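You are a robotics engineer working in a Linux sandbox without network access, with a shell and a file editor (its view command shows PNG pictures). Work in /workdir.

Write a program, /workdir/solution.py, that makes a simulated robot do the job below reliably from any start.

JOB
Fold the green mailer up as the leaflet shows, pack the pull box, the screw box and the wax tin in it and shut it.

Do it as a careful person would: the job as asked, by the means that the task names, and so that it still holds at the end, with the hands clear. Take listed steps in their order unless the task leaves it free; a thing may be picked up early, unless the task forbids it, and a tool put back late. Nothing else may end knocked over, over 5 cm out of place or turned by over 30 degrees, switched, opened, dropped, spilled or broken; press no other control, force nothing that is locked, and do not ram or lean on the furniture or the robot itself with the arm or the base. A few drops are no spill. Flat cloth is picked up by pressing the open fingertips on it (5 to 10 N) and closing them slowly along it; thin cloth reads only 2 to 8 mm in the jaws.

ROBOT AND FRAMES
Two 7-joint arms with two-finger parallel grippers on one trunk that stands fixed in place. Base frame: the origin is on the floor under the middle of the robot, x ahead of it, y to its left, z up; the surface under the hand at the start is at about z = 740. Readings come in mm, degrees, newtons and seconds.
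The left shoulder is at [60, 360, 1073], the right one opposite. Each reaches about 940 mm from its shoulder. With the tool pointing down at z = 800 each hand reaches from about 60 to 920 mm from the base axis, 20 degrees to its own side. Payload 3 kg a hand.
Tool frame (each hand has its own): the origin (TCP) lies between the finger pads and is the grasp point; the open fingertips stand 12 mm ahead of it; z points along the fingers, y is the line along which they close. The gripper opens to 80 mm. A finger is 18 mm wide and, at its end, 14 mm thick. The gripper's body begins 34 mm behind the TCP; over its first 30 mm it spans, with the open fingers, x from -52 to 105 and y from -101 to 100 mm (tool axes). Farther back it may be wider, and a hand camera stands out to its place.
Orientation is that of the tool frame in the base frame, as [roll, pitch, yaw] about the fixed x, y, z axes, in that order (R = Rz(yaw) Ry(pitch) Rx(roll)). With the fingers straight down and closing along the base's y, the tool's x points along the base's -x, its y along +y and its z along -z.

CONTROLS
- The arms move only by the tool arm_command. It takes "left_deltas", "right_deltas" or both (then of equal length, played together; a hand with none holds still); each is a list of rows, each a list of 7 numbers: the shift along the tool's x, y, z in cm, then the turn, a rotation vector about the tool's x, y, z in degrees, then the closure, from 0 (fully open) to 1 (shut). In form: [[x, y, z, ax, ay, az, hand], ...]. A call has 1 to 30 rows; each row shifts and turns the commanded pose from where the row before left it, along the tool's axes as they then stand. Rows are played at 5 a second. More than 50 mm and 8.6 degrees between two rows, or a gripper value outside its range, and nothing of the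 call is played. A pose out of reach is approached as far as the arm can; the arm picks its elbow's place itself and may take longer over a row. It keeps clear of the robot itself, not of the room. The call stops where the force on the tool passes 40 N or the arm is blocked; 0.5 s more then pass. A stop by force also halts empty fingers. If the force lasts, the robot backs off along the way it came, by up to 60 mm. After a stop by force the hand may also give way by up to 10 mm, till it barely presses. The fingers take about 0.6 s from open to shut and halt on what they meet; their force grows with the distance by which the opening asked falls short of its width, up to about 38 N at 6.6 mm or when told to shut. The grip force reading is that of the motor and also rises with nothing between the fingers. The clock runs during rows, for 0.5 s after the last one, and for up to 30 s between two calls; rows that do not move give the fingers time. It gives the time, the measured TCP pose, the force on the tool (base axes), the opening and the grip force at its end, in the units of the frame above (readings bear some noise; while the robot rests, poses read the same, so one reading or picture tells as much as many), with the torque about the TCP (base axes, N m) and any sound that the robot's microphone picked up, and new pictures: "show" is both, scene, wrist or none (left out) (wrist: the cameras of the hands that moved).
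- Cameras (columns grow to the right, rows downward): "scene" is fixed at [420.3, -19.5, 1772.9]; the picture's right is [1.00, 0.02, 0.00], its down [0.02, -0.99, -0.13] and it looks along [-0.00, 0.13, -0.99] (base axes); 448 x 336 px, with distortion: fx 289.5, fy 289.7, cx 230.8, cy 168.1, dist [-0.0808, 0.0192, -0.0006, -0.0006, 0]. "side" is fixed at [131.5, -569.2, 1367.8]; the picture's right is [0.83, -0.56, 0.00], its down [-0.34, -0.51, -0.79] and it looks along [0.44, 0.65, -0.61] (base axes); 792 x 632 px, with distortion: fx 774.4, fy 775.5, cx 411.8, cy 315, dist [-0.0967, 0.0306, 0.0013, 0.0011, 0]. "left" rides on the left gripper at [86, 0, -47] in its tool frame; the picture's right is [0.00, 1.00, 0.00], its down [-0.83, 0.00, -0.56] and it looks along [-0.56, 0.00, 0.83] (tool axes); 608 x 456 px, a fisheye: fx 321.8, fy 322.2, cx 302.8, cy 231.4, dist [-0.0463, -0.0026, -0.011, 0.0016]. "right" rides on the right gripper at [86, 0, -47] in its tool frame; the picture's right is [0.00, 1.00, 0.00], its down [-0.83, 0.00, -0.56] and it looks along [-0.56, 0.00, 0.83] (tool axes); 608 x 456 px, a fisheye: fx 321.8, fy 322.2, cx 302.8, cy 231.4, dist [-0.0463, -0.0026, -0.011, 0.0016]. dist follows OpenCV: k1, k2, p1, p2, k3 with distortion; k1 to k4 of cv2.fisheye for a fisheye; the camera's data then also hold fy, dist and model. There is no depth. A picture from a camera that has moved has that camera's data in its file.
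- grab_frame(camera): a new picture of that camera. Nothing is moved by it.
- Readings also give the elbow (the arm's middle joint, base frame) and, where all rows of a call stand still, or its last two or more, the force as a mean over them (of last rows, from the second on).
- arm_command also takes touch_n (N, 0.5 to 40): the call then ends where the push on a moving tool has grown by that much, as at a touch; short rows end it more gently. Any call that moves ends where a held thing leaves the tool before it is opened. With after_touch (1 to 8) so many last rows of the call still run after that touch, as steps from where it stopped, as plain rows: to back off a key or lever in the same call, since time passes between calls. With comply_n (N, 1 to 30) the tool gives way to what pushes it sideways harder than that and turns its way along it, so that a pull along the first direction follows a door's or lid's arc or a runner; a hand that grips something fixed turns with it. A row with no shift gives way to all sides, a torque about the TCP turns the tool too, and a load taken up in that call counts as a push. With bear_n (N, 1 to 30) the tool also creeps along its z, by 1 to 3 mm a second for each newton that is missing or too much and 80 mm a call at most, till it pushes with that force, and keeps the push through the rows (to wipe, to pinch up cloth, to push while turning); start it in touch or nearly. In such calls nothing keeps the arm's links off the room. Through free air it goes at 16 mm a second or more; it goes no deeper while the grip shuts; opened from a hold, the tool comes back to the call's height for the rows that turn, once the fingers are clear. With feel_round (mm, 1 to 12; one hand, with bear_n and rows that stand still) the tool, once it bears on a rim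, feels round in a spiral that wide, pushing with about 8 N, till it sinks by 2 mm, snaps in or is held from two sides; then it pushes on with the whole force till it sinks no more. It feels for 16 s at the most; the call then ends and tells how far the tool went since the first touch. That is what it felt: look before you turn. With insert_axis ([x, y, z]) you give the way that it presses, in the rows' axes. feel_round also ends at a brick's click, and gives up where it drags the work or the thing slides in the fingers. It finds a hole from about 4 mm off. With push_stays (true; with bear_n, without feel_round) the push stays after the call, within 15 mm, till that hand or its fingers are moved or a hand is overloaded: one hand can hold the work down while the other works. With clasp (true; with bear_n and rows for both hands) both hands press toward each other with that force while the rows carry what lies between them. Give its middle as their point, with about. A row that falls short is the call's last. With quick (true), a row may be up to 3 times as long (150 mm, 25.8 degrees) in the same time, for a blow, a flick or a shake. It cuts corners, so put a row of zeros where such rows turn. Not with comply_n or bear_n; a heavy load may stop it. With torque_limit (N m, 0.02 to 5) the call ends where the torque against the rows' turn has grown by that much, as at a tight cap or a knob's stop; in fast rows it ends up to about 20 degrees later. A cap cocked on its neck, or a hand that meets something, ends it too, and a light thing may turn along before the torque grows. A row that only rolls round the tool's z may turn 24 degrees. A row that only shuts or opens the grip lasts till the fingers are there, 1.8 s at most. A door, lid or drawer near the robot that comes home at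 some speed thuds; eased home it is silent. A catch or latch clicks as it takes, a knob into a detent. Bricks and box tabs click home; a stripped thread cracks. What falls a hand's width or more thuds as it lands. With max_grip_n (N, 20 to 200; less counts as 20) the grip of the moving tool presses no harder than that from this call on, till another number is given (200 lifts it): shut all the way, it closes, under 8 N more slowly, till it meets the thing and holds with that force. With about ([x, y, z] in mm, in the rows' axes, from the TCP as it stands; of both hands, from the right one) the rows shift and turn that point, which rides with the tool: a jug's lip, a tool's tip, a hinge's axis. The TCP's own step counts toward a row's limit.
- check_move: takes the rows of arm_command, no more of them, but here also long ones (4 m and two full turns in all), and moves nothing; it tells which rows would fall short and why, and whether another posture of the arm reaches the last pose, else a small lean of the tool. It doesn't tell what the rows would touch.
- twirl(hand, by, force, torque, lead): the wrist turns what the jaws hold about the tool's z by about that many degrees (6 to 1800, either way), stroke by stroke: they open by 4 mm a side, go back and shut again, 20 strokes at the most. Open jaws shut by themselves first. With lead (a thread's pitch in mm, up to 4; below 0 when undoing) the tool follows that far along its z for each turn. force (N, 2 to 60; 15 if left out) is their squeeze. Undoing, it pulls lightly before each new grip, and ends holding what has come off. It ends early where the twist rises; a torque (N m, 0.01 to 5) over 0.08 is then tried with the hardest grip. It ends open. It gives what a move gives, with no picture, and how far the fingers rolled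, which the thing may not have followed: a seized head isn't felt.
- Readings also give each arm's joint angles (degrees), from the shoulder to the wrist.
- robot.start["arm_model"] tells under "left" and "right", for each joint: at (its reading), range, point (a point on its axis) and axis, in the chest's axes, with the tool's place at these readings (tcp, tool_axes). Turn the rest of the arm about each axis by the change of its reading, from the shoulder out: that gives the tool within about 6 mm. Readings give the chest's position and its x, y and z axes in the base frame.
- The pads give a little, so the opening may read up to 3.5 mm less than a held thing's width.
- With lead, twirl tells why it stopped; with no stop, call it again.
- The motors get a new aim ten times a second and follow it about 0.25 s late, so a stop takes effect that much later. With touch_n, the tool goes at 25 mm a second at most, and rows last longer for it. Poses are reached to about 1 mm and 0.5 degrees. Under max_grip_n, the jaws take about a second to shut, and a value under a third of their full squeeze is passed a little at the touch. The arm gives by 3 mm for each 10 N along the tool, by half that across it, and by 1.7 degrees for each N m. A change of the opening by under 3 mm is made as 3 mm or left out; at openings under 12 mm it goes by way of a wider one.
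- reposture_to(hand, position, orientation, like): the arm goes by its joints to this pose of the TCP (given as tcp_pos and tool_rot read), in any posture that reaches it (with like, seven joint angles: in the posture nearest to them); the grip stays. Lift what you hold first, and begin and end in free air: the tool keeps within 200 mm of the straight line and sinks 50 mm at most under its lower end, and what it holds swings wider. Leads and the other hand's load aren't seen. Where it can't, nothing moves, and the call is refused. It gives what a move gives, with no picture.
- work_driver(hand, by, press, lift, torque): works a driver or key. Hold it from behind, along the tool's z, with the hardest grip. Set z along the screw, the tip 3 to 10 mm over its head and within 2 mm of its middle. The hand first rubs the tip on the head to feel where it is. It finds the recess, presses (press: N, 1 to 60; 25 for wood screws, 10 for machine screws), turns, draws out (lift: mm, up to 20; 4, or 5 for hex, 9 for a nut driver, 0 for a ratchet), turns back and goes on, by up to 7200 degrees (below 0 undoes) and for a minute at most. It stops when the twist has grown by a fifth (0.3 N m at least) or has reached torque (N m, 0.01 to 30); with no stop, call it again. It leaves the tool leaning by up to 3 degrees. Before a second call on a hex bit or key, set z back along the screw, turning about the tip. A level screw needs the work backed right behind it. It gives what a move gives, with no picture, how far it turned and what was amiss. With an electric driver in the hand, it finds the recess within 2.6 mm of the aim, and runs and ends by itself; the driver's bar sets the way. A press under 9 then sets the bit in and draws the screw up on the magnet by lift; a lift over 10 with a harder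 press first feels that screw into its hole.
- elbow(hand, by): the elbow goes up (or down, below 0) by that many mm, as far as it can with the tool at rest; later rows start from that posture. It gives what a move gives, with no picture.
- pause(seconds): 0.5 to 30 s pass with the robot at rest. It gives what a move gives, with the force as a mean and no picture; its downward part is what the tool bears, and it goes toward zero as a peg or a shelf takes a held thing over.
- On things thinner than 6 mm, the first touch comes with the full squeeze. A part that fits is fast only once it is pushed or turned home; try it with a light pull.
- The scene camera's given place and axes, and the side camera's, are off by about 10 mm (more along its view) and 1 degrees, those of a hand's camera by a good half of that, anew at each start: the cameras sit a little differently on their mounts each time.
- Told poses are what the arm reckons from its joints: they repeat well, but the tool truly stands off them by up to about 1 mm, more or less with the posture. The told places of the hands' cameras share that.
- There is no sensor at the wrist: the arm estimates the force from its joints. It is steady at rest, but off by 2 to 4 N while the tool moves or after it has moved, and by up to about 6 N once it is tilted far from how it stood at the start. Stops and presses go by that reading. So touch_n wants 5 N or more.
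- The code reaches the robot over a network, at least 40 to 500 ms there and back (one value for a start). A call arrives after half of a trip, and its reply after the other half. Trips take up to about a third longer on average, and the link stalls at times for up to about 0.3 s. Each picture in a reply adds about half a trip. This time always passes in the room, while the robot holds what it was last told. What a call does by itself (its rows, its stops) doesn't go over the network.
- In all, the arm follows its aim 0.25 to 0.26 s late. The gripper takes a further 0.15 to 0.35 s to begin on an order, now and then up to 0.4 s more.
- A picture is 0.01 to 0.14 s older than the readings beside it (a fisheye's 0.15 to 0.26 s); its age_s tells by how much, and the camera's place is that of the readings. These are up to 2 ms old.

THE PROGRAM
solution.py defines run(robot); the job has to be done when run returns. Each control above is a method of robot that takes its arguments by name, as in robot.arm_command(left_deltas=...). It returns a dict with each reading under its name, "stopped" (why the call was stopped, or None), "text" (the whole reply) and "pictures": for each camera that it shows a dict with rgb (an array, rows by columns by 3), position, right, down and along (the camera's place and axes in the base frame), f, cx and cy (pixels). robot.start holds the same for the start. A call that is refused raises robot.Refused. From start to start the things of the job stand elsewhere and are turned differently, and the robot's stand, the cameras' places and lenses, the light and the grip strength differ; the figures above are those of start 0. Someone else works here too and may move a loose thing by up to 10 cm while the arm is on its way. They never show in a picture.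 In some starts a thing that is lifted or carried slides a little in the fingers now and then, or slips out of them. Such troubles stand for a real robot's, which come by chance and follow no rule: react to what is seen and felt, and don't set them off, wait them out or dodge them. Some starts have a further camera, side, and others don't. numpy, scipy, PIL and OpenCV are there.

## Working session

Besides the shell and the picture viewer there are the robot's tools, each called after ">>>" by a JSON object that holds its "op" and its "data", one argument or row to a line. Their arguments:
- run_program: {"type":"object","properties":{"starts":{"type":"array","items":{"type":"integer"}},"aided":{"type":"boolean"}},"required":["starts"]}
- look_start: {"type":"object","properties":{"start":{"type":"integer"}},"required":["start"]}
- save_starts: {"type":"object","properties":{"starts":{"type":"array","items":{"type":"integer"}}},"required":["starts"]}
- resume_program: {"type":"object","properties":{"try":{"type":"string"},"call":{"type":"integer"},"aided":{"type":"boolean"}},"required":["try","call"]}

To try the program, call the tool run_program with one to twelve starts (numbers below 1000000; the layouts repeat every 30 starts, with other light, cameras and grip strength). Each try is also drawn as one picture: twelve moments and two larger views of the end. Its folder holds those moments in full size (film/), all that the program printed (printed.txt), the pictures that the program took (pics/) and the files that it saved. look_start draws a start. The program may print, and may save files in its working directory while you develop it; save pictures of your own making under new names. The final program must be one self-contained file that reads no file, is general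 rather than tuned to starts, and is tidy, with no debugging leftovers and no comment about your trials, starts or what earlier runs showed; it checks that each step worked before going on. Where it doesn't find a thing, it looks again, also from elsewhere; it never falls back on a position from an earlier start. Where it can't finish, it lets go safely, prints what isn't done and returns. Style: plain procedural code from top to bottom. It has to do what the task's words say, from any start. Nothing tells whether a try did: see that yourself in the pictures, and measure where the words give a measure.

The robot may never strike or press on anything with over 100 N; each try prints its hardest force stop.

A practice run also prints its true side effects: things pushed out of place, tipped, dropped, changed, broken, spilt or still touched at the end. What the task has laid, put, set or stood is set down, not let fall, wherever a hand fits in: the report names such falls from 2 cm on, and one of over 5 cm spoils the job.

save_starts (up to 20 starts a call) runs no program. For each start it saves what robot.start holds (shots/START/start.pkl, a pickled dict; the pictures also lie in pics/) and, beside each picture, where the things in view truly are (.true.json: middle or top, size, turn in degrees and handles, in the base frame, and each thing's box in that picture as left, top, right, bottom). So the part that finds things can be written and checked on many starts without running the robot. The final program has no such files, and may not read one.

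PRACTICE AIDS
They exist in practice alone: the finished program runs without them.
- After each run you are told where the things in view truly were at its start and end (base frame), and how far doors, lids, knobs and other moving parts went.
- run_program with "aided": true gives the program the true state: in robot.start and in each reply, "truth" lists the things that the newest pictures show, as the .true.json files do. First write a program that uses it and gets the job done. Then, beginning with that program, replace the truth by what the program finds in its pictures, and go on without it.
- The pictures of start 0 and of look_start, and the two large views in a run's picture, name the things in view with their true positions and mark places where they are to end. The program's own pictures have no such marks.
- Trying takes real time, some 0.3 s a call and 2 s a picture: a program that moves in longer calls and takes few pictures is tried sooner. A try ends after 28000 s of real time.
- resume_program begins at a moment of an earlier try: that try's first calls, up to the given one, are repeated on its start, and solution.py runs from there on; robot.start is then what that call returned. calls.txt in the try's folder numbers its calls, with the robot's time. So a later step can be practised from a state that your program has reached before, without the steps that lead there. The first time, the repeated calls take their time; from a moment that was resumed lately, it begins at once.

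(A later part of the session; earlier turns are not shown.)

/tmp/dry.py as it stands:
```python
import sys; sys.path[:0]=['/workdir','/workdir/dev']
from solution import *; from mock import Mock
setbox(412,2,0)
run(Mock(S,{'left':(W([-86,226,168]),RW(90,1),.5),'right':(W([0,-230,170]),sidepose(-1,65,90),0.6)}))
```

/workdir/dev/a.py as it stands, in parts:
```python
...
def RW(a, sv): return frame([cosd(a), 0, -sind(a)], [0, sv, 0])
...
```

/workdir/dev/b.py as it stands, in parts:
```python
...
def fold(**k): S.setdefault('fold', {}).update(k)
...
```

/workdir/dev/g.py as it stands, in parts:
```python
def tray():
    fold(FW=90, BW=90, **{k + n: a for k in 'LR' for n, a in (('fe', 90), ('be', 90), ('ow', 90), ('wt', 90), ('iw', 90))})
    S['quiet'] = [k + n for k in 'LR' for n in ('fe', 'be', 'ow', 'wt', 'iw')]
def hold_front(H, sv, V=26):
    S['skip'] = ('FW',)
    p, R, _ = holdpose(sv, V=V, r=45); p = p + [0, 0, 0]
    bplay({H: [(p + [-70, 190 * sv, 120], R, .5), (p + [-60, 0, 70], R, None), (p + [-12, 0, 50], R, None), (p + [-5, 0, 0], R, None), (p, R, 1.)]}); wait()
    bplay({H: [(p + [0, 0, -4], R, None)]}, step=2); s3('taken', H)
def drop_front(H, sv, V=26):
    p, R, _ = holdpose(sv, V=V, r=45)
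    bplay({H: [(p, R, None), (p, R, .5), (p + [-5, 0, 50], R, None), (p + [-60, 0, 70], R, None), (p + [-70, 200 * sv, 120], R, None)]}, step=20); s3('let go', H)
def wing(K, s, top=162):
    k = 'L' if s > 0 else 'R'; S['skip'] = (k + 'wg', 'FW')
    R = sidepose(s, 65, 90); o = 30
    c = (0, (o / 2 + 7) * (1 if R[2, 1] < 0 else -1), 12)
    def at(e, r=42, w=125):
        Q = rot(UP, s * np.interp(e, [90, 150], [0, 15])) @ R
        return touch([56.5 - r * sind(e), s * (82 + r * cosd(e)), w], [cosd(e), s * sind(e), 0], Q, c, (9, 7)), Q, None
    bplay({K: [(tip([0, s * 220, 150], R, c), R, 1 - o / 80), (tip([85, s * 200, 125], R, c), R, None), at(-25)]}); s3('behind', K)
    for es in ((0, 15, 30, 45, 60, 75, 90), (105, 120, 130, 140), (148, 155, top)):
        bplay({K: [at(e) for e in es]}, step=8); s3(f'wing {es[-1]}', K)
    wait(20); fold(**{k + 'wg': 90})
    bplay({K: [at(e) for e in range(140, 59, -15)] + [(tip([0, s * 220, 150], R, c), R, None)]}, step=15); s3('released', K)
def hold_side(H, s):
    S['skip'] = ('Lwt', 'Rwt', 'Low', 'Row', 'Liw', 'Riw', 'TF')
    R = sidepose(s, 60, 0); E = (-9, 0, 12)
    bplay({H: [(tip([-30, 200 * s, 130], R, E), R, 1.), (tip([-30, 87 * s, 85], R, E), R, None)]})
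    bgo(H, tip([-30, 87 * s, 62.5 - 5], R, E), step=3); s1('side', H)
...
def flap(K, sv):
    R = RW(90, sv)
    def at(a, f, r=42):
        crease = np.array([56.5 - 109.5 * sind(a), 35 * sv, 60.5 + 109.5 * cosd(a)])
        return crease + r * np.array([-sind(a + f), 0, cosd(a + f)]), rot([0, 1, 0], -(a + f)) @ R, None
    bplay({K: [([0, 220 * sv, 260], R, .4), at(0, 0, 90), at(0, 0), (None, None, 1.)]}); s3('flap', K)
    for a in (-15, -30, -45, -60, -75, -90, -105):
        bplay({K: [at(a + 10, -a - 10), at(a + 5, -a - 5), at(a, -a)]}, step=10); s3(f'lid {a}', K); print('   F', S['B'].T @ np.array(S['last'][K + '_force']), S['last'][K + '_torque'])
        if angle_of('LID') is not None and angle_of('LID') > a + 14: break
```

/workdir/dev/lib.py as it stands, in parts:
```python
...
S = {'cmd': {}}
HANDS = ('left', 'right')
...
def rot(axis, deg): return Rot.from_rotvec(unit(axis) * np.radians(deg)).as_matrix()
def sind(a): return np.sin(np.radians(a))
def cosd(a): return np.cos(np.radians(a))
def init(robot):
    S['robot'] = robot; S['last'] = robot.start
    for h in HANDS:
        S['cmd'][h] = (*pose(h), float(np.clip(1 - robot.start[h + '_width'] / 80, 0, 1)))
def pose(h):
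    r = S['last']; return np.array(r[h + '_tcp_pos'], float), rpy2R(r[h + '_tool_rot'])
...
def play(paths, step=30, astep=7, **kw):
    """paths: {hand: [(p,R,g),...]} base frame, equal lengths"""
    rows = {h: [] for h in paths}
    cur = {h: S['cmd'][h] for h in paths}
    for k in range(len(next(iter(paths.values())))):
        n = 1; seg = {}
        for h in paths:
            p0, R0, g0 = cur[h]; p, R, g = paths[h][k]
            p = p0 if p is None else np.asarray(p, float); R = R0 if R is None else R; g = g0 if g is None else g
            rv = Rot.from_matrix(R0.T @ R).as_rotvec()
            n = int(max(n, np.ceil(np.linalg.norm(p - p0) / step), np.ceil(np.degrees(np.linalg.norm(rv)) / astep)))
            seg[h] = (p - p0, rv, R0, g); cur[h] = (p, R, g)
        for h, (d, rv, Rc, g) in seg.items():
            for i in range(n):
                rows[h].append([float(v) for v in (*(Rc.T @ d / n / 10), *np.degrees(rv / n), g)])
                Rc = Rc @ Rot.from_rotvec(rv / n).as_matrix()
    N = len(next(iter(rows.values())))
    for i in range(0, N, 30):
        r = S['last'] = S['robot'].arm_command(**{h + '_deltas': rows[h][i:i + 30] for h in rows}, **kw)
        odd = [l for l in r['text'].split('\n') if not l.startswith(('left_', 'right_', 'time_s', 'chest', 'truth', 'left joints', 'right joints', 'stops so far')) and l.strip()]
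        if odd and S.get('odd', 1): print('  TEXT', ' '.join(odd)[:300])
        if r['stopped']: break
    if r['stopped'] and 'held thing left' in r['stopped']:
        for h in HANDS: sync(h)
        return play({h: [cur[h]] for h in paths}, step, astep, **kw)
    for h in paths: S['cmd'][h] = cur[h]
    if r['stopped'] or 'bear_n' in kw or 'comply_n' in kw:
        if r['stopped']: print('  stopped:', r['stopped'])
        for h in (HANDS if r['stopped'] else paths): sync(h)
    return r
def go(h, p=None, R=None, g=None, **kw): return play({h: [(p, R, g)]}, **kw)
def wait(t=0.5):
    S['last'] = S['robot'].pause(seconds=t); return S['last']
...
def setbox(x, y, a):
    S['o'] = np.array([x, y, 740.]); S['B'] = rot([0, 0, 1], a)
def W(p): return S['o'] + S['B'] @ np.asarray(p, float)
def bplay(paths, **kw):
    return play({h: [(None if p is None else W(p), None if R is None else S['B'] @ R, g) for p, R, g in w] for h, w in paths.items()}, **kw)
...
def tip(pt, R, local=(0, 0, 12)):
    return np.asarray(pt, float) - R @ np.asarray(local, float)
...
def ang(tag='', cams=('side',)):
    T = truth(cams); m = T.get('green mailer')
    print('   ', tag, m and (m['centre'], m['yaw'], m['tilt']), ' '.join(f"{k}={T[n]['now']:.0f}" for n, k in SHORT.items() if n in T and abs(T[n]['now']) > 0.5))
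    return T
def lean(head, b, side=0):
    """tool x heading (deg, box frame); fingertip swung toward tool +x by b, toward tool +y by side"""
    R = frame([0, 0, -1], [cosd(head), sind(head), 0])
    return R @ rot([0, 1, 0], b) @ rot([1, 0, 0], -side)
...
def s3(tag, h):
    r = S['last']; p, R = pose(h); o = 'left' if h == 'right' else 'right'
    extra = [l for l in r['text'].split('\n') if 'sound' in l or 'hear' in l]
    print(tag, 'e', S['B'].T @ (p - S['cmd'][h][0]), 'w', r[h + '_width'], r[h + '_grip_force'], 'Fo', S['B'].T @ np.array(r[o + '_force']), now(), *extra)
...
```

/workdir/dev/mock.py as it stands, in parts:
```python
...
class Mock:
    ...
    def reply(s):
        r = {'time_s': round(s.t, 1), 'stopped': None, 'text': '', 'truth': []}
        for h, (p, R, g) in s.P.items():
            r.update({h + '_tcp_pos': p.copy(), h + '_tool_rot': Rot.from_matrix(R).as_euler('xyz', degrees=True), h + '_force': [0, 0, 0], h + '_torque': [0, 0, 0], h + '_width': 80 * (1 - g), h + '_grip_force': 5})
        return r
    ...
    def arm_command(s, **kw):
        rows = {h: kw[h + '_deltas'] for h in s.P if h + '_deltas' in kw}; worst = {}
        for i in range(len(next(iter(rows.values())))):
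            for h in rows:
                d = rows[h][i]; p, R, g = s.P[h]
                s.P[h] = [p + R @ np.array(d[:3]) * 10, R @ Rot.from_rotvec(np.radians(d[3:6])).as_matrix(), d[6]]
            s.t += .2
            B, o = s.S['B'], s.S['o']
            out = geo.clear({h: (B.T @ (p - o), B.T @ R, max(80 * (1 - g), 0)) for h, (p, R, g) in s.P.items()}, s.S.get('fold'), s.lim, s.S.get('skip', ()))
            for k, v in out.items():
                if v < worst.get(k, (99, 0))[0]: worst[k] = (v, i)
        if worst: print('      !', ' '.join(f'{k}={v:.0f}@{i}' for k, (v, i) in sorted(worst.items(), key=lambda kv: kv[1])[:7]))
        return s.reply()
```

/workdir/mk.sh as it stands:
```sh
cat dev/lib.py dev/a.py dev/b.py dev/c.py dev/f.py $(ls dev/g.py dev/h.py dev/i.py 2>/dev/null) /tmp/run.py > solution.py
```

View /workdir/runs/035_start2/film.png

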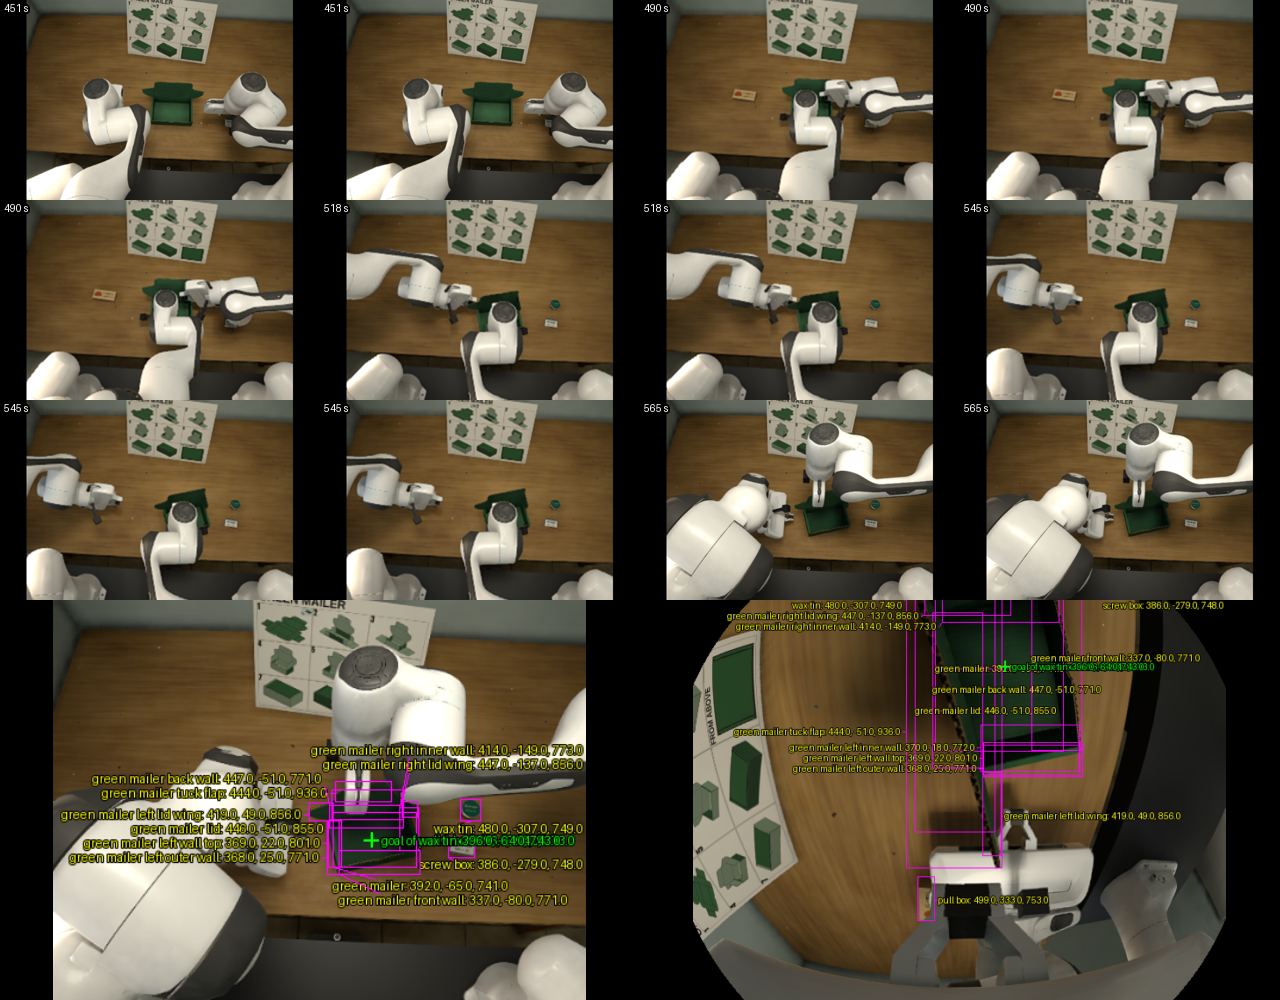

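```bash
cd /workdir; python3 -c "
import pickle
d=pickle.load(open('shots/2/start.pkl','rb'))
print(d.keys()); import json
print(d['arm_model']); print(d['text'])
" | cut -c1-3000
```

```text
dict_keys(['stopped', 'text', 'time_s', 'left_tcp_pos', 'left_tool_rot', 'left_force', 'left_torque', 'left_width', 'left_grip_force', 'left_joint angles', 'left_elbow', 'right_tcp_pos', 'right_tool_rot', 'right_force', 'right_torque', 'right_width', 'right_grip_force', 'right_joint angles', 'right_elbow', 'chest position', 'chest axes', 'pictures', 'arm_model'])
{'left': {'at': [8.59, -1.94, 2.29, 133.03, 0.11, 48.89, 10.78], 'range': [[-164.0, 164.0], [-99.0, 99.0], [-164.0, 164.0], [6.0, 174.0], [-164.0, 164.0], [-33.0, 179.0], [-209.0, 119.0]], 'point': [[60.0, 360.0, 0.0], [60.0, 360.0, 0.0], [49.4, 361.6, 315.8], [130.4, 346.0, 318.6], [467.9, 281.4, 128.4], [467.9, 281.4, 128.4], [554.4, 264.9, 21.4]], 'axis': [[0.0, 0.0, -1.0], [0.1493, 0.9888, 0.0], [0.0335, -0.0051, -0.9994], [0.1887, 0.982, 0.0014], [-0.7403, 0.1414, 0.6573], [0.1875, 0.9823, 0.0], [-0.0003, 0.0001, 1.0]], 'slides': [False, False, False, False, False, False, False], 'tcp': [554.4, 264.9, -78.6], 'tool_axes': [[-1.0, 0.0004, -0.0003], [0.0004, 1.0, -0.0001], [0.0003, -0.0001, -1.0]]}, 'right': {'at': [5.1, 5.56, 2.08, 114.41, -0.22, 60.05, 7.31], 'range': [[-164.0, 164.0], [-99.0, 99.0], [-164.0, 164.0], [6.0, 174.0], [-164.0, 164.0], [-33.0, 179.0], [-209.0, 119.0]], 'point': [[60.0, -360.0, 0.0], [60.0, -360.0, 0.0], [90.5, -357.3, 314.5], [172.0, -347.0, 306.5], [542.9, -299.9, 186.2], [542.9, -299.9, 186.2], [630.1, -288.7, 79.2]], 'axis': [[0.0, 0.0, 1.0], [-0.089, 0.996, 0.0], [0.0966, 0.0086, 0.9953], [-0.1249, 0.9922, 0.0035], [0.8593, 0.11, -0.4995], [-0.1268, 0.9919, 0.0002], [-0.0003, 0.0002, -1.0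]], 'slides': [False, False, False, False, False, False, False], 'tcp': [630.1, -288.7, -20.8], 'tool_axes': [[-1.0, 0.0005, 0.0003], [0.0005, 1.0, 0.0002], [-0.0003, 0.0002, -1.0]]}}
time_s: 0.0
left_tcp_pos: [554.2, 265.0, 994.3]
left_tool_rot: [-180.0, 0.0, 180.0]
left_force: [0.0, 0.0, 0.0]
left_torque: [0.0, 0.0, 0.0]
left_width: 79.9
left_grip_force: 0.0
left_joint angles: [8.6, -1.9, 2.3, 133.0, 0.1, 48.9, 10.8]
left_elbow: [130.1, 346.1, 1391.8]
right_tcp_pos: [630.0, -288.7, 1052.1]
right_tool_rot: [180.0, 0.0, 180.0]
right_force: [0.0, 0.0, 0.0]
right_torque: [0.0, 0.0, 0.0]
right_width: 79.9
right_grip_force: 0.1
right_joint angles: [5.1, 5.6, 2.1, 114.4, -0.2, 60.0, 7.3]
right_elbow: [172.2, -347.1, 1380.0]
chest position: [-0.0, 0.1, 1073.2]
chest axes: [[1.0, 0.0, 0.0], [0.0, 1.0, 0.0], [0.0, 0.0, 1.0]]
```

```bash
cd /workdir; python3 - <<'E'
s=open('dev/lib.py').read()
s=s.replace("""        if r['stopped']: break
""","""        if r['stopped']: break
        if 'out of reach' in r['text']:
            for h in HANDS: print('   ', h, r[h + '_joint angles'], r[h + '_elbow'])
            if S.get('strict', 1): raise RuntimeError('short')
""")
s+='''
LIKE = {'left': [10, 0, 0, 135, 0, 45, 10], 'right': [10, 0, 0, 135, 0, 45, 10]}
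def sgn(h): return 1 if h == 'left' else -1
def ready(h, R=None, p=None, g=None):
    """box-frame pose reached by the joints, in the posture nearest to elbow-up"""
    R = S['B'] @ (lean(180, 0) if R is None else R); p = W([-20, 300 * sgn(h), 230] if p is None else p)
    if 'Mock' in str(S['robot']):
        S['robot'].P[h][:2] = [p, R]; S['last'] = S['robot'].reply(); S['cmd'][h] = (p, R, S['cmd'][h][2])
    else:
        q = pose(h)[0]
        if q[2] < 900: go(h, [q[0], q[1], 920])
        r = S['last'] = S['robot'].reposture_to(hand=h, position=[float(v) for v in p], orientation=[float(v) for v in Rot.from_matrix(R).as_euler('xyz', degrees=True)], like=LIKE[h])
        S['cmd'][h] = (p, R, S['cmd'][h][2])
        if S.get('jt'): print('  ready', h, pose(h)[0] - p, r[h + '_joint angles'], r[h + '_elbow'])
    if g is not None: go(h, g=g)
def jt(h):
    r = S['last']
    if h + '_elbow' in r: print('   jt', h, r[h + '_joint angles'], r[h + '_elbow'])
'''
open('dev/lib.py','w').write(s)
s=open('dev/g.py').read()
s=s.replace("p = p + [0, 0, 0]","ready(H, R)")
s=s.replace("s3('taken', H)","s3('taken', H); jt(H)")
s=s.replace("    bplay({K: [(tip([0, s * 220, 150], R, c), R, 1 - o / 80), (tip([85","    ready(K, R)\n    bplay({K: [(tip([0, s * 220, 150], R, c), R, 1 - o / 80), (tip([85")
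s=s.replace("    wait(20); fold(**{k + 'wg': 90})","    wait(20); fold(**{k + 'wg': 90}); jt(K)")
s=s.replace("E = (-9, 0, 12)\n","E = (-9, 0, 12); ready(H, R)\n")
s=s.replace("    bplay({K: [([0, 220 * sv, 260]","    ready(K, R)\n    bplay({K: [([0, 220 * sv, 260]")
open('dev/g.py','w').write(s)
E
cat > /tmp/run.py <<'E'
def run(robot):
    init(robot); setbox(412, 2, 0); tray(); fold(Rwg=86); S['jt'] = 1
    jt('left'); jt('right'); ready('left')
    hold_front('right', -1); wing('left', 1); drop_front('right', -1)
    hold_side('left', 1); flap('right', -1)
E
sh mk.sh; python3 /tmp/dry.py | tail -3
```

```text
      ! l.tip-/Lfe=1@0 l.tip+/Lfe=1@0 r.body/LID=3@2 r.body/TF=3@2
lid -105 e [-0.  0.  0.] w 0.0 5 Fo [0. 0. 0.] None 
   F [0. 0. 0.] [0, 0, 0]
```

>>> {"op": "resume_program", "data": {
  "try": "034_start2",
  "call": 152,
  "aided": true
}}

```text
start 2: the program ran to its end; ended at 580 s after 23 calls; force stops 0; side effects: mailer flap is still touched; mailer left roll is still touched; picture: runs/036_start2/film.png
truly, at the start (base frame, mm): green mailer middle [380.0, 88.0, 741.0], turned -95.0 degrees; pull box middle [494.0, 335.0, 753.0], turned -100.0 degrees; green mailer inside top [384.0, 88.0, 743.0], turned -95.0 degrees; screw box middle [386.0, -291.0, 748.0], turned -98.0 degrees; wax tin middle [480.0, -307.0, 749.0], turned -96.0 degrees; green mailer left lid wing middle [560.0, 176.0, 741.0], turned to 0.0 degrees (shut 90.0, open 0.0); green mailer left back ear middle [474.0, 195.0, 741.0], turned to 0.0 degrees (shut 90.0, open 0.0); green mailer left inner wall middle [396.0, 276.0, 741.0], turned to 0.0 degrees (shut 90.0, open 0.0); green mailer left wall top middle [394.0, 244.0, 741.0], turned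 to 0.0 degrees (shut 90.0, open 0.0); green mailer left outer wall middle [391.0, 211.0, 741.0], turned to -0.0 degrees (shut 90.0, open 0.0); green mailer lid middle [550.0, 73.0, 741.0], turned to -0.0 degrees (shut 90.0, open 0.0); green mailer back wall middle [466.0, 81.0, 741.0], turned to -0.0 degrees (shut 90.0, open 0.0); green mailer tuck flap middle [630.0, 66.0, 741.0], turned to -0.0 degrees (shut 90.0, open 0.0); green mailer left front ear middle [306.0, 210.0, 741.0], turned to -0.0 degrees (shut 90.0, open 0.0); green mailer right lid wing middle [541.0, -30.0, 741.0], turned to 0.0 degrees (shut 90.0, open 0.0); mailer leaflet middle [824.0, 32.0, 873.0], turned -97.0 degrees
truly, at the end (base frame, mm): green mailer middle [412.0, 21.0, 746.0], turned -90.0 degrees; pull box middle [499.0, 333.0, 753.0], turned -96.0 degrees; green mailer inside top [416.0, 21.0, 747.0], turned -90.0 degrees; screw box middle [386.0, -279.0, 748.0], turned -98.0 degrees; wax tin middle [480.0, -307.0, 749.0], turned -96.0 degrees; green mailer left wall top middle [416.0, 112.0, 804.0], turned to 82.2 degrees (shut 90.0, open 0.0); green mailer left inner wall middle [414.0, 108.0, 776.0], turned to 97.0 degrees (shut 90.0, open 0.0); green mailer left outer wall middle [414.0, 115.0, 774.0], turned to 89.6 degrees (shut 90.0, open 0.0); green mailer tuck flap middle [575.0, 22.0, 871.0], turned to 65.5 degrees (shut 90.0, open 0.0); green mailer right lid wing middle [517.0, -62.0, 844.0], turned to 85.7 degrees (shut 90.0, open 0.0); green mailer left back ear middle [447.0, 111.0, 772.0], turned to 89.5 degrees (shut 90.0, open 0.0); green mailer front wall middle [358.0, 21.0, 778.0], turned to 90.1 degrees (shut 90.0, open 0.0); green mailer lid middle [525.0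, 22.0, 823.0], turned to -60.4 degrees (shut 90.0, open 0.0); green mailer back wall middle [472.0, 21.0, 772.0], turned to 87.5 degrees (shut 90.0, open 0.0); green mailer left lid wing middle [517.0, 105.0, 842.0], turned to 88.4 degrees (shut 90.0, open 0.0); green mailer right back ear middle [447.0, -69.0, 774.0], turned to 89.5 degrees (shut 90.0, open 0.0)
truly, parts that move: green mailer left lid wing turns from 90 (shut) to 0 (open) degrees: 0 at the start, 0 to 148.2 on the way, 88.4 at the end; green mailer left back ear turns from 90 (shut) to 0 (open) degrees: 0 at the start, 0 to 89.5 on the way, 89.5 at the end; green mailer left inner wall turns from 90 (shut) to 0 (open) degrees: 0 at the start, 0 to 97.5 on the way, 97 at the end; green mailer left wall top turns from 90 (shut) to 0 (open) degrees: 0 at the start, 0 to 82.2 on the way, 82.2 at the end; green mailer left outer wall turns from 90 (shut) to 0 (open) degrees: -0 at the start, -0 to 89.6 on the way, 89.6 at the end; green mailer lid turns from 90 (shut) to 0 (open) degrees: -0 at the start, -60.4 to 1.6 on the way, -60.4 at the end; green mailer back wall turns from 90 (shut) to 0 (open) degrees: -0 at the start, -0 to 91.3 on the way, 87.5 at the end; green mailer tuck flap turns from 90 (shut) to 0 (open) degrees: -0 at the start, -0 to 65.5 on the way, 65.5 at the end
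 0.7 -0.1] [60.8, -44.7, -54.1, 160.9, -42.6, 57.5, -47.6] [27.2, -557.2, 1331.8]
taken e [0.1 0.  4.1] w 2.7 32.7 Fo [ 0.3  1.7 -1.3] ([412.0, 1.0, 741.0], -90.0, 0) FW=89.9 BW=89.2 Rwg=85.8
   jt right [-55.8, -52.2, 114.3, 139.0, 77.6, 47.2, -91.6] [-29.8, -93.9, 1240.0]
  ready left [ 0.1 -0.4  0.7] [38.8, -21.6, -58.0, 159.2, 49.6, 65.2, -49.2] [45.0, 462.0, 1383.0]
behind e [ 0.4 -0.1 -0.4] w 29.5 0.1 Fo [-0.3 -0.5 10.1] ([412.0, 1.0, 742.0], -90.0, 0) FW=90.2 BW=89.3 Rwg=85.8
wing 90 e [ 0.   0.4 -0.5] w 29.7 0.4 Fo [-0.4 -2.6 10.9] ([413.0, 0.0, 742.0], -90.0, 1) FW=90.8 BW=91.3 LID=1.6 Lwg=87.6
wing 140 e [-1.4  0.5  0.2] w 29.5 0.5 Fo [-0.7 -3.7 12.7] ([413.0, 0.0, 741.0], -90.0, 0) FW=90.3 BW=89.3 LID=-3.4 Lwg=128.4
wing 162 e [ 0.   0.1 -0.6] w 29.5 0.4 Fo [ 0.4 -2.1  9. ] ([413.0, 0.0, 741.0], -90.0, 0) FW=90.3 BW=88.7 LID=-4.5 Lwg=148.2
   jt left [68.8, 11.6, -39.8, 148.5, 123.2, 56.3, -64.7] [154.9, 262.0, 1369.9]
released e [-0.3 -0.6 -0.2] w 29.5 0.1 Fo [-0.1 -1.1  7.5] ([413.0, 1.0, 741.0], -90.0, 0) FW=90.1 BW=89.1 LID=-1.5 Rwg=85.8
let go e [ 0.  -0.6 -0.3] w 39.8 0.0 Fo [0.9 2.3 0.1] ([412.0, 1.0, 741.0], -90.0, 0) LID=-1.4 Lwg=88.5 Rwg=85.8
  ready left [ 0.4 -0.3 -0.2] [30.3, -21.3, -47.3, 160.0, 49.0, 63.1, 42.9] [36.0, 444.0, 1387.9]
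side [-29.2  91.7  73.1] F [0.4 0.7 5.1] ([411.0, 2.0, 749.0], -91.0, 5) FW=90.1 BW=89.1 LID=-1.3 Lwg=88.4
  ready right [ 0.2  0.1 -0.4] [60.6, -44.7, -54.1, 161.0, -42.4, 57.4, -47.7] [26.2, -555.9, 1331.9]
flap e [ 0.2 -0.1  0.1] w 2.7 33.1 Fo [1.  1.4 1.1] ([411.0, 4.0, 751.0], -90.0, 6) FW=90.1 BW=89.4 Lwg=88.4 Rwg=85.7
lid -15 e [0.1 0.3 0.2] w 2.7 32.9 Fo [2.3 1.1 1.6] ([415.0, 4.0, 750.0], -89.0, 5) FW=90.1 BW=87.3 LID=-8.6 TF=10.1 Lwg=88.4 Rwg=85.7
   F [1.7 0.6 0.1] [0.37, 0.74, 0.17]
lid -30 e [-0.2 -0.9  2.2] w 2.7 32.6 Fo [1.9 1.1 3.6] ([416.0, 5.0, 749.0], -89.0, 5) FW=90.1 BW=85.5 LID=-18.9 TF=22.0 Lwg=88.4 Rwg=85.7
   F [-1.8 -0.4  4.6] [0.31, 0.36, 0.2]
lid -45 e [ 1.4 -1.8  2.4] w 2.7 33.3 Fo [1.5 2.5 1.2] ([415.0, 9.0, 749.0], -89.0, 4) FW=90.1 BW=86.1 LID=-34.6 TF=38.2 Lwg=88.4 Rwg=85.7
   F [ 0.  -2.2  6.4] [0.43, 0.13, 0.11]
lid -60 e [ 1.4 -2.3  2.2] w 2.7 33.1 Fo [0.5 3.1 1. ] ([414.0, 13.0, 748.0], -90.0, 4) FW=90.1 BW=87.2 LID=-49.3 TF=53.3 Lwg=88.4 Rwg=85.7
   F [ 2.8 -2.5  5.9] [0.51, 0.29, 0.08]
lid -75 e [ 1.3 -1.5  2.2] w 2.7 33.1 Fo [1.  2.5 0.5] ([412.0, 21.0, 746.0], -90.0, 3) FW=90.1 BW=87.5 LID=-60.4 TF=65.5 Lwg=88.4 Rwg=85.7
   F [ 3.4 -1.4  4.8] [0.35, 0.5, 0.16]
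```

```bash
cd /workdir; cat runs/036_start2/calls.txt | tail -26; python3 - <<'E'
s=open('dev/g.py').read()
s=s[:s.index('def hold_side')]+'''def side_grip(s, dz=0): return np.array([-27, 90 * s, 50 + dz]), lean(180, -20), None
def hold_side(H, s):
    S['skip'] = ('Lwt', 'Rwt', 'Low', 'Row', 'Liw', 'Riw', 'TF', 'Lfe', 'Rfe')
    p, R, _ = side_grip(s); ready(H, R)
    bplay({H: [(p + [-60, 100 * s, 110], R, .45), (p + [-30, 0, 60], R, None), (p, R, None), (p, R, 1.)]})
    bplay({H: [side_grip(s, -3)]}, step=2); s3('side', H); jt(H)
def drop_side(H, s):
    p, R, _ = side_grip(s)
    bplay({H: [(p, R, None), (p, R, .6), (p + [-20, 0, 35], R, None), (p + [-50, 60 * s, 50], R, None), (p + [-40, 200 * s, 130], R, None)]}, step=20); s3('let go', H)
def flap_at(a, f, sv, r=42, dz=0):
    crease = np.array([56.5 - 109.5 * sind(a), 35 * sv, 60.5 + 109.5 * cosd(a) + dz])
    return crease + r * np.array([-sind(a + f), 0, cosd(a + f)]), rot([0, 1, 0], -(a + f)) @ RW(90, sv), None
def flap(K, sv):
    R = RW(90, sv); at = lambda a, f, r=42: flap_at(a, f, sv, r)
    ready(K, R)
    bplay({K: [([0, 220 * sv, 260], R, .4), at(0, 0, 90), at(0, 0), (None, None, 1.)]}); s3('flap', K); jt(K)
    for a in (-30, -60, -90, -105, -120):
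        bplay({K: [at(a + d, -a - d) for d in ((25, 20, 15, 10, 5, 0) if a > -100 else (10, 5, 0))]}, step=10); s3(f'lid {a}', K); print('   F', S['B'].T @ np.array(S['last'][K + '_force']), S['last'][K + '_torque'])
    wait(20)
    bplay({K: [at(a, -a) for a in range(-115, -59, 5)]}, step=10); s3('back', K)
    bplay({K: [(None, None, .5), at(-60, 60, 110), ([100, 250 * sv, 230], R, None)]}); s3('free', K)
'''
open('dev/g.py','w').write(s)
E
cat > /tmp/run.py <<'E'
def run(robot):
    init(robot); setbox(412, 1, 0); tray(); fold(Rwg=86, Lwg=88); S['jt'] = 1
    hold_side('left', 1); flap('right', -1); drop_side('left', 1)
    if 'Mock' not in str(robot): ang()
E
sh mk.sh; python3 /tmp/dry.py | cut -c1-150
```

```text
150 493.8 s arm_command
151 498.1 s arm_command
152 498.2 s grab_frame
153 503.2 s reposture_to
154 505.6 s reposture_to
155 512.9 s arm_command
156 514.0 s pause
157 515.0 s arm_command
158 517.5 s reposture_to
159 520.4 s arm_command
160 524.0 s arm_command
161 525.9 s arm_command
162 527.2 s arm_command
163 547.8 s pause
164 551.5 s arm_command
165 556.4 s arm_command
166 559.7 s reposture_to
167 562.5 s arm_command
168 565.2 s arm_command
169 569.6 s reposture_to
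170 573.8 s arm_command
171 575.1 s arm_command
172 576.3 s arm_command
173 577.6 s arm_command
174 578.8 s arm_command
175 580.1 s arm_command
      ! l.block/Lwg=-0@11
      ! l.block/Lwg=-0@0
side e [0. 0. 0.] w 0.0 5 Fo [0. 0. 0.] None 
      ! l.block/Lwg=-0@0
flap e [-0.  0.  0.] w 0.0 5 Fo [0. 0. 0.] None 
      ! l.block/Lwg=-0@0
lid -30 e [-0.  0.  0.] w 0.0 5 Fo [0. 0. 0.] None 
   F [0. 0. 0.] [0, 0, 0]
      ! r.body/TF=-15@3 l.block/Lwg=-0@0
lid -60 e [-0.  0.  0.] w 0.0 5 Fo [0. 0. 0.] None 
   F [0. 0. 0.] [0, 0, 0]
      ! r.body/TF=-3@0 l.block/Lwg=-0@0 r.body/LID=3@2
lid -90 e [-0.  0.  0.] w 0.0 5 Fo [0. 0. 0.] None 
   F [0. 0. 0.] [0, 0, 0]
      ! l.block/Lwg=-0@0 r.body/LID=3@2 r.body/TF=3@2
lid -105 e [-0.  0.  0.] w 0.0 5 Fo [0. 0. 0.] None 
   F [0. 0. 0.] [0, 0, 0]
      ! r.body/LID=-8@2 l.block/Lwg=-0@0 r.body/TF=5@0
lid -120 e [-0.  0.  0.] w 0.0 5 Fo [0. 0. 0.] None 
   F [0. 0. 0.] [0, 0, 0]
      ! r.body/TF=-8@11 r.body/LID=-3@0 l.block/Lwg=-0@0
back e [-0.  0.  0.] w 0.0 5 Fo [0. 0. 0.] None 
      ! r.body/TF=-8@1 l.block/Lwg=-0@0
free e [ 0.  0. -0.] w 40.0 5 Fo [0. 0. 0.] None 
      ! l.block/Lwg=-0@0
let go e [-0. -0.  0.] w 32.0 5 Fo [0. 0. 0.] None 
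```

```bash
cd /workdir; sed -i 's/np.array(\[-27, 90 \* s, 50 + dz\]), lean(180, -20)/np.array([-29, 90 * s, 52 + dz]), lean(180, -27)/; s/(-30, -60, -90, -105, -120)/(-30, -60, -90, -100, -110)/; s/if a > -100 else (10, 5, 0)/if a > -95 else (5, 0)/; s/range(-115, -59, 5)/range(-105, -59, 5)/' dev/g.py; sh mk.sh; python3 /tmp/dry.py | cut -c1-150 | head -3
```

```text
side e [-0.  0. -0.] w 0.0 5 Fo [0. 0. 0.] None 
flap e [-0.  0.  0.] w 0.0 5 Fo [0. 0. 0.] None 
lid -30 e [-0.  0.  0.] w 0.0 5 Fo [0. 0. 0.] None 
```

>>> {"op": "resume_program", "data": {
  "try": "036_start2",
  "call": 165,
  "aided": true
}}

```text
start 2: the program crashed; ended at 562 s after 2 calls; force stops 0; side effects: none; picture: runs/037_start2/film.png
truly, at the start (base frame, mm): green mailer middle [380.0, 88.0, 741.0], turned -95.0 degrees; pull box middle [494.0, 335.0, 753.0], turned -100.0 degrees; green mailer inside top [384.0, 88.0, 743.0], turned -95.0 degrees; screw box middle [386.0, -291.0, 748.0], turned -98.0 degrees; wax tin middle [480.0, -307.0, 749.0], turned -96.0 degrees; green mailer left lid wing middle [560.0, 176.0, 741.0], turned to 0.0 degrees (shut 90.0, open 0.0); green mailer left back ear middle [474.0, 195.0, 741.0], turned to 0.0 degrees (shut 90.0, open 0.0); green mailer left inner wall middle [396.0, 276.0, 741.0], turned to 0.0 degrees (shut 90.0, open 0.0); green mailer left wall top middle [394.0, 244.0, 741.0], turned to 0.0 degrees (shut 90.0, open 0.0); green mailer left outer wall middle [391.0, 211.0, 741.0], turned to -0.0 degrees (shut 90.0, open 0.0); green mailer lid middle [550.0, 73.0, 741.0], turned to -0.0 degrees (shut 90.0, open 0.0); green mailer back wall middle [466.0, 81.0, 741.0], turned to -0.0 degrees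 (shut 90.0, open 0.0); green mailer tuck flap middle [630.0, 66.0, 741.0], turned to -0.0 degrees (shut 90.0, open 0.0); green mailer left front ear middle [306.0, 210.0, 741.0], turned to -0.0 degrees (shut 90.0, open 0.0); green mailer right lid wing middle [541.0, -30.0, 741.0], turned to 0.0 degrees (shut 90.0, open 0.0); mailer leaflet middle [824.0, 32.0, 873.0], turned -97.0 degrees
truly, at the end (base frame, mm): green mailer middle [412.0, 1.0, 741.0], turned -90.0 degrees; pull box middle [499.0, 333.0, 753.0], turned -96.0 degrees; green mailer inside top [416.0, 1.0, 743.0], turned -90.0 degrees; screw box middle [386.0, -279.0, 748.0], turned -98.0 degrees; wax tin middle [480.0, -307.0, 749.0], turned -96.0 degrees; green mailer right wall top middle [411.0, -90.0, 801.0], turned to 81.5 degrees (shut 90.0, open 0.0); green mailer right lid wing middle [449.0, -83.0, 857.0], turned to 85.8 degrees (shut 90.0, open 0.0); green mailer right outer wall middle [411.0, -93.0, 771.0], turned to 89.6 degrees (shut 90.0, open 0.0); green mailer right inner wall middle [411.0, -86.0, 773.0], turned to 97.7 degrees (shut 90.0, open 0.0); green mailer left lid wing middle [450.0, 83.0, 857.0], turned to 88.5 degrees (shut 90.0, open 0.0); green mailer left wall top middle [412.0, 91.0, 801.0], turned to 81.9 degrees (shut 90.0, open 0.0); green mailer front wall middle [355.0, 1.0, 771.0], turned to 90.1 degrees (shut 90.0, open 0.0); green mailer left outer wall middle [412.0, 94.0, 771.0], turned to 89.6 degrees (shut 90.0, open 0.0); green mailer left inner wall middle [412.0, 87.0, 772.0], turned to 97.4 degrees (shut 90.0, open 0.0); green mailer left back ear middle [444.0, 91.0, 770.0], turned to 89.5 degrees (shut 90.0, open 0.0); green mailer tuck flap middle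 [474.0, 0.0, 936.0], turned to 0.6 degrees (shut 90.0, open 0.0)
truly, parts that move: green mailer left lid wing turns from 90 (shut) to 0 (open) degrees: 0 at the start, 0 to 148.2 on the way, 88.5 at the end; green mailer left back ear turns from 90 (shut) to 0 (open) degrees: 0 at the start, 0 to 89.5 on the way, 89.5 at the end; green mailer left inner wall turns from 90 (shut) to 0 (open) degrees: 0 at the start, 0 to 97.5 on the way, 97.4 at the end; green mailer left wall top turns from 90 (shut) to 0 (open) degrees: 0 at the start, 0 to 81.9 on the way, 81.9 at the end; green mailer left outer wall turns from 90 (shut) to 0 (open) degrees: -0 at the start, -0 to 89.6 on the way, 89.6 at the end; green mailer lid turns from 90 (shut) to 0 (open) degrees: -0 at the start, -4.5 to 1.6 on the way, -1.4 at the end; green mailer back wall turns from 90 (shut) to 0 (open) degrees: -0 at the start, -0 to 91.3 on the way, 89.1 at the end; green mailer tuck flap turns from 90 (shut) to 0 (open) degrees: -0 at the start, -0 to 0.7 on the way, 0.6 at the end
  ready left [ 0.3  0.1 -0.1] [-33.4, -65.3, 67.0, 173.7, 81.3, 44.9, -36.5] [-127.1, 146.3, 1233.9]
  TEXT left hand out of reach, approached as far as the arm can: row 1 (row 1: joint 4 at its end (1 is at the shoulder); short by 19.0 mm and 0.0 degrees)
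    left [-37.5, -82.2, 75.2, 173.8, 90.1, 61.3, -35.9] [-137.9, 108.1, 1137.0]
    right [-20.3, -68.4, 71.3, 173.7, 69.2, 70.5, -103.8] [-179.0, -187.9, 1214.0]
Traceback (most recent call last):
  File "solution.py", line 340, in run
    hold_side('left', 1); flap('right', -1); drop_side('left', 1)
    ~~~~~~~~~^^^^^^^^^^^
  File "solution.py", line 321, in hold_side
    bplay({H: [(p + [-60, 100 * s, 110], R, .45), (p + [-30, 0, 60], R, None), (p, R, None), (p, R, 1.)]})
    ~~~~~^^^^^^^^^^^^^^^^^^^^^^^^^^^^^^^^^^^^^^^^^^^^^^^^^^^^^^^^^^^^^^^^^^^^^^^^^^^^^^^^^^^^^^^^^^^^^^^^^
  File "solution.py", line 69, in bplay
    return play({h: [(None if p is None else W(p), None if R is None else S['B'] @ R, g) for p, R, g in w] for h, w in paths.items()}, **kw)
  File "solution.py", line 46, in play
    if S.get('strict', 1): raise RuntimeError('short')
                           ^^^^^^^^^^^^^^^^^^^^^^^^^^^
RuntimeError: short
```

```bash
cd /workdir; python3 - <<'E'
s=open('dev/mock.py').read()
s=s.replace("            for k, v in out.items():","""            for h in rows:
                p, R, g = s.P[h]; d = np.linalg.norm(p - 207 * R[:, 2] - [60, 360 if h == 'left' else -360, 1073])
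                if d < 320: out[h[0] + '.near'] = d - 320
                if d > 740: out[h[0] + '.far'] = 740 - d
            for k, v in out.items():""")
open('dev/mock.py','w').write(s)
s=open('dev/lib.py').read()
s=s.replace("[-20, 300 * sgn(h), 230]","[70, 280 * sgn(h), 210]")
open('dev/lib.py','w').write(s)
s=open('dev/g.py').read()
s=s.replace("(p + [-60, 100 * s, 110], R, .45), (p + [-30, 0, 60], R, None)","(p + [-10, 130 * s, 70], R, .45), (p + [-25, 0, 50], R, None)")
s=s.replace("(p + [-20, 0, 35], R, None), (p + [-50, 60 * s, 50], R, None), (p + [-40, 200 * s, 130], R, None)","(p + [-20, 0, 35], R, None), (p + [-15, 130 * s, 50], R, None), (p + [60, 200 * s, 130], R, None)")
s=s.replace("(p + [-70, 190 * sv, 120], R, .5), (p + [-60, 0, 70], R, None)","(p + [-20, 190 * sv, 100], R, .5), (p + [-50, 90 * sv, 70], R, .5), (p + [-50, 0, 60], R, None)")
s=s.replace("(p + [-60, 0, 70], R, None), (p + [-70, 200 * sv, 120], R, None)","(p + [-50, 0, 60], R, None), (p + [-50, 90 * sv, 70], R, None), (p + [-20, 190 * sv, 100], R, None), (p + [80, 240 * sv, 140], R, None)")
open('dev/g.py','w').write(s)
E
sed -i "s/    hold_side('left', 1); flap/    ready('right'); hold_side('left', 1); flap/" /tmp/run.py
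sh mk.sh; python3 /tmp/dry.py | cut -c1-150 | grep -v "F \["
```

```text
      ! l.near=-59@5
side e [-0.  0.  0.] w 0.0 5 Fo [0. 0. 0.] None 
flap e [-0. -0.  0.] w 0.0 5 Fo [0. 0. 0.] None 
lid -30 e [-0. -0.  0.] w 0.0 5 Fo [0. 0. 0.] None 
      ! r.body/TF=-15@3
lid -60 e [-0. -0.  0.] w 0.0 5 Fo [0. 0. 0.] None 
      ! r.body/TF=-3@0 r.body/LID=3@2
lid -90 e [-0. -0.  0.] w 0.0 5 Fo [0. 0. 0.] None 
      ! r.body/LID=5@1 r.body/TF=5@1
lid -100 e [-0. -0.  0.] w 0.0 5 Fo [0. 0. 0.] None 
      ! r.body/LID=0@1 r.body/TF=3@0
lid -110 e [-0. -0.  0.] w 0.0 5 Fo [0. 0. 0.] None 
      ! r.body/TF=-8@9 r.body/LID=3@0
back e [-0. -0.  0.] w 0.0 5 Fo [0. 0. 0.] None 
      ! r.body/TF=-8@1
free e [ 0. -0. -0.] w 40.0 5 Fo [0. 0. 0.] None 
      ! l.near=-61@11
let go e [-0.  0.  0.] w 32.0 5 Fo [0. 0. 0.] None 
```

```bash
cd /workdir; python3 - <<'E'
s=open('dev/g.py').read()
s=s.replace("p, R, _ = side_grip(s); ready(H, R)","p, R, _ = side_grip(s); R0 = lean(180, 0); ready(H, R0)")
s=s.replace("(p + [-10, 130 * s, 70], R, .45), (p + [-25, 0, 50], R, None)","(p + [-20, 140 * s, 60], R0, .45), (p + [-28, 50 * s, 50], R0, None), (p + [-20, 0, 40], R, None)")
s=s.replace("(p + [-15, 130 * s, 50], R, None), (p + [60, 200 * s, 130], R, None)","(p + [-28, 50 * s, 50], lean(180, 0), None), (p + [-20, 140 * s, 60], None, None), (p + [80, 200 * s, 130], None, None)")
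open('dev/g.py','w').write(s)
E
sh mk.sh; python3 /tmp/dry.py | cut -c1-150 | grep -v "F \[" | sed -n '1,3p;17,30p'
```

```text
side e [ 0.  0. -0.] w 0.0 5 Fo [0. 0. 0.] None 
flap e [-0. -0.  0.] w 0.0 5 Fo [0. 0. 0.] None 
lid -30 e [-0. -0.  0.] w 0.0 5 Fo [0. 0. 0.] None 
```

>>> {"op": "resume_program", "data": {
  "try": "036_start2",
  "call": 165,
  "aided": true
}}

```text
start 2: the program ran to its end; ended at 619 s after 16 calls; force stops 0; side effects: none; picture: runs/038_start2/film.png
truly, at the start (base frame, mm): green mailer middle [380.0, 88.0, 741.0], turned -95.0 degrees; pull box middle [494.0, 335.0, 753.0], turned -100.0 degrees; green mailer inside top [384.0, 88.0, 743.0], turned -95.0 degrees; screw box middle [386.0, -291.0, 748.0], turned -98.0 degrees; wax tin middle [480.0, -307.0, 749.0], turned -96.0 degrees; green mailer left lid wing middle [560.0, 176.0, 741.0], turned to 0.0 degrees (shut 90.0, open 0.0); green mailer left back ear middle [474.0, 195.0, 741.0], turned to 0.0 degrees (shut 90.0, open 0.0); green mailer left inner wall middle [396.0, 276.0, 741.0], turned to 0.0 degrees (shut 90.0, open 0.0); green mailer left wall top middle [394.0, 244.0, 741.0], turned to 0.0 degrees (shut 90.0, open 0.0); green mailer left outer wall middle [391.0, 211.0, 741.0], turned to -0.0 degrees (shut 90.0, open 0.0); green mailer lid middle [550.0, 73.0, 741.0], turned to -0.0 degrees (shut 90.0, open 0.0); green mailer back wall middle [466.0, 81.0, 741.0], turned to -0.0 degrees (shut 90.0, open 0.0); green mailer tuck flap middle [630.0, 66.0, 741.0], turned to -0.0 degrees (shut 90.0, open 0.0); green mailer left front ear middle [306.0, 210.0, 741.0], turned to -0.0 degrees (shut 90.0, open 0.0); green mailer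 right lid wing middle [541.0, -30.0, 741.0], turned to 0.0 degrees (shut 90.0, open 0.0); mailer leaflet middle [824.0, 32.0, 873.0], turned -97.0 degrees
truly, at the end (base frame, mm): green mailer middle [412.0, 1.0, 741.0], turned -90.0 degrees; pull box middle [499.0, 333.0, 753.0], turned -96.0 degrees; green mailer inside top [416.0, 1.0, 743.0], turned -90.0 degrees; screw box middle [386.0, -279.0, 748.0], turned -98.0 degrees; wax tin middle [480.0, -307.0, 749.0], turned -96.0 degrees; green mailer right lid wing middle [506.0, -82.0, 847.0], turned to 85.7 degrees (shut 90.0, open 0.0); green mailer left lid wing middle [506.0, 84.0, 847.0], turned to 88.4 degrees (shut 90.0, open 0.0); green mailer left wall top middle [412.0, 91.0, 801.0], turned to 82.3 degrees (shut 90.0, open 0.0); green mailer left back ear middle [443.0, 91.0, 770.0], turned to 89.5 degrees (shut 90.0, open 0.0); green mailer right wall top middle [412.0, -89.0, 801.0], turned to 81.5 degrees (shut 90.0, open 0.0); green mailer left outer wall middle [412.0, 95.0, 771.0], turned to 89.6 degrees (shut 90.0, open 0.0); green mailer left inner wall middle [412.0, 88.0, 772.0], turned to 97.0 degrees (shut 90.0, open 0.0); green mailer tuck flap middle [563.0, 2.0, 882.0], turned to 59.7 degrees (shut 90.0, open 0.0); green mailer right outer wall middle [412.0, -92.0, 771.0], turned to 89.6 degrees (shut 90.0, open 0.0); green mailer right inner wall middle [412.0, -85.0, 773.0], turned to 97.7 degrees (shut 90.0, open 0.0); green mailer lid middle [516.0, 1.0, 828.0], turned to -60.0 degrees (shut 90.0, open 0.0)
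truly, parts that move: green mailer left lid wing turns from 90 (shut) to 0 (open) degrees: 0 at the start, 0 to 88.5 on the way, 88.4 at the end; green mailer left back ear turns from 90 (shut) to 0 (open) degrees: 0 at the start, 0 to 89.6 on the way, 89.5 at the end; green mailer left inner wall turns from 90 (shut) to 0 (open) degrees: 0 at the start, 0 to 98.2 on the way, 97 at the end; green mailer left wall top turns from 90 (shut) to 0 (open) degrees: 0 at the start, 0 to 82.3 on the way, 82.3 at the end; green mailer left outer wall turns from 90 (shut) to 0 (open) degrees: -0 at the start, -0 to 90 on the way, 89.6 at the end; green mailer lid turns from 90 (shut) to 0 (open) degrees: -0 at the start, -109.4 to 1.2 on the way, -60 at the end; green mailer back wall turns from 90 (shut) to 0 (open) degrees: -0 at the start, -0 to 90.2 on the way, 90.2 at the end; green mailer tuck flap turns from 90 (shut) to 0 (open) degrees: -0 at the start, -0.9 to 109.2 on the way, 59.7 at the end
  ready right [ 0.2  0.2 -0.2] [9.0, -8.9, 1.9, 148.9, 0.4, 40.2, 10.7] [92.0, -352.1, 1397.9]
  ready left [ 0.4 -0.5 -0.1] [10.1, -9.0, 0.5, 149.0, 0.4, 40.1, 10.3] [91.2, 354.1, 1398.2]
side e [0.8 0.2 3.1] w 9.2 32.7 Fo [ 2.8 -0.1 -3.5] ([413.0, 1.0, 742.0], -90.0, 0) FW=90.1 BW=89.2 LID=-1.3 Lwg=88.5
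   jt left [-52.3, -55.3, 121.6, 146.3, 108.3, 18.6, -22.7] [-58.0, 91.9, 1217.1]
  ready right [ 0.1 -0.2  0.2] [42.1, -10.6, -31.9, 148.8, -8.7, 40.5, -72.9] [97.0, -384.9, 1396.1]
flap e [ 0.  -0.5 -0.1] w 2.7 33.1 Fo [0.  0.4 7.1] ([413.0, 1.0, 742.0], -90.0, 0) FW=90.1 BW=89.6 LID=1.2 Lwg=88.5 Rwg=85.8
   jt right [51.4, 5.3, -12.8, 131.2, 1.5, 43.8, -52.7] [142.0, -286.1, 1379.9]
lid -30 e [ 0.5 -0.2  3.4] w 2.7 33.5 Fo [ 0.9 -0.4  6.6] ([413.0, 1.0, 741.0], -90.0, 0) FW=90.1 BW=85.2 LID=-21.0 TF=24.1 Lwg=88.4 Rwg=85.8
   F [-0.4 -1.1  7.7] [-0.02, 0.44, 0.08]
lid -60 e [ 2.1 -0.2  3. ] w 2.7 33.0 Fo [0.  0.1 6.8] ([413.0, 1.0, 741.0], -90.0, 0) FW=90.1 BW=87.8 LID=-55.7 TF=57.3 Lwg=88.4 Rwg=85.8
   F [3.9 0.9 4.5] [0.16, 0.46, 0.12]
lid -90 e [ 2.  -0.9  1.8] w 2.7 32.5 Fo [-0.2  1.   6.7] ([412.0, 1.0, 741.0], -90.0, 0) FW=90.1 BW=88.9 LID=-87.8 TF=88.6 Lwg=88.4 Rwg=85.8
   F [4.1 0.7 2.1] [0.17, 0.32, 0.11]
lid -100 e [ 1.6 -0.8  0.6] w 2.7 33.1 Fo [-0.4  0.6  7.7] ([412.0, 1.0, 741.0], -90.0, 0) FW=90.1 BW=89.4 LID=-98.8 TF=99.1 Lwg=88.4 Rwg=85.7
   F [ 3.4 -1.   2.2] [0.01, 0.35, 0.11]
lid -110 e [ 1.5 -0.6  1.3] w 2.7 33.2 Fo [0.3 0.9 7.1] ([412.0, 1.0, 741.0], -90.0, 0) FW=90.1 BW=89.6 LID=-108.6 TF=108.9 Lwg=88.4 Rwg=85.7
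   F [6.1 0.6 0.8] [-0.31, 0.28, -0.07]
back e [-0.1 -0.5 -0.1] w 2.7 33.4 Fo [-1.1  2.1  6.9] ([412.0, 2.0, 741.0], -90.0, 0) FW=90.1 BW=90.2 LID=-60.0 TF=59.7 Lwg=88.4 Rwg=85.7
free e [1.2 0.7 0.1] w 39.6 0.0 Fo [1.2 1.2 6.2] ([412.0, 1.0, 741.0], -90.0, 0) FW=90.1 BW=90.2 LID=-60.0 Lwg=88.4
let go e [1.1 0.9 0.4] w 32.3 0.0 Fo [ 2.  -0.1  1.3] ([412.0, 1.0, 741.0], -90.0, 0) TF=59.7 Lwg=88.4 Rwg=85.7
     ([412.0, 1.0, 741.0], -90.0, 0) TF=60 Lfe=90 Lbe=90 Low=90 Lwt=82 Liw=97 Lwg=88 Row=90 Rwt=82 Riw=98 Rwg=86
```

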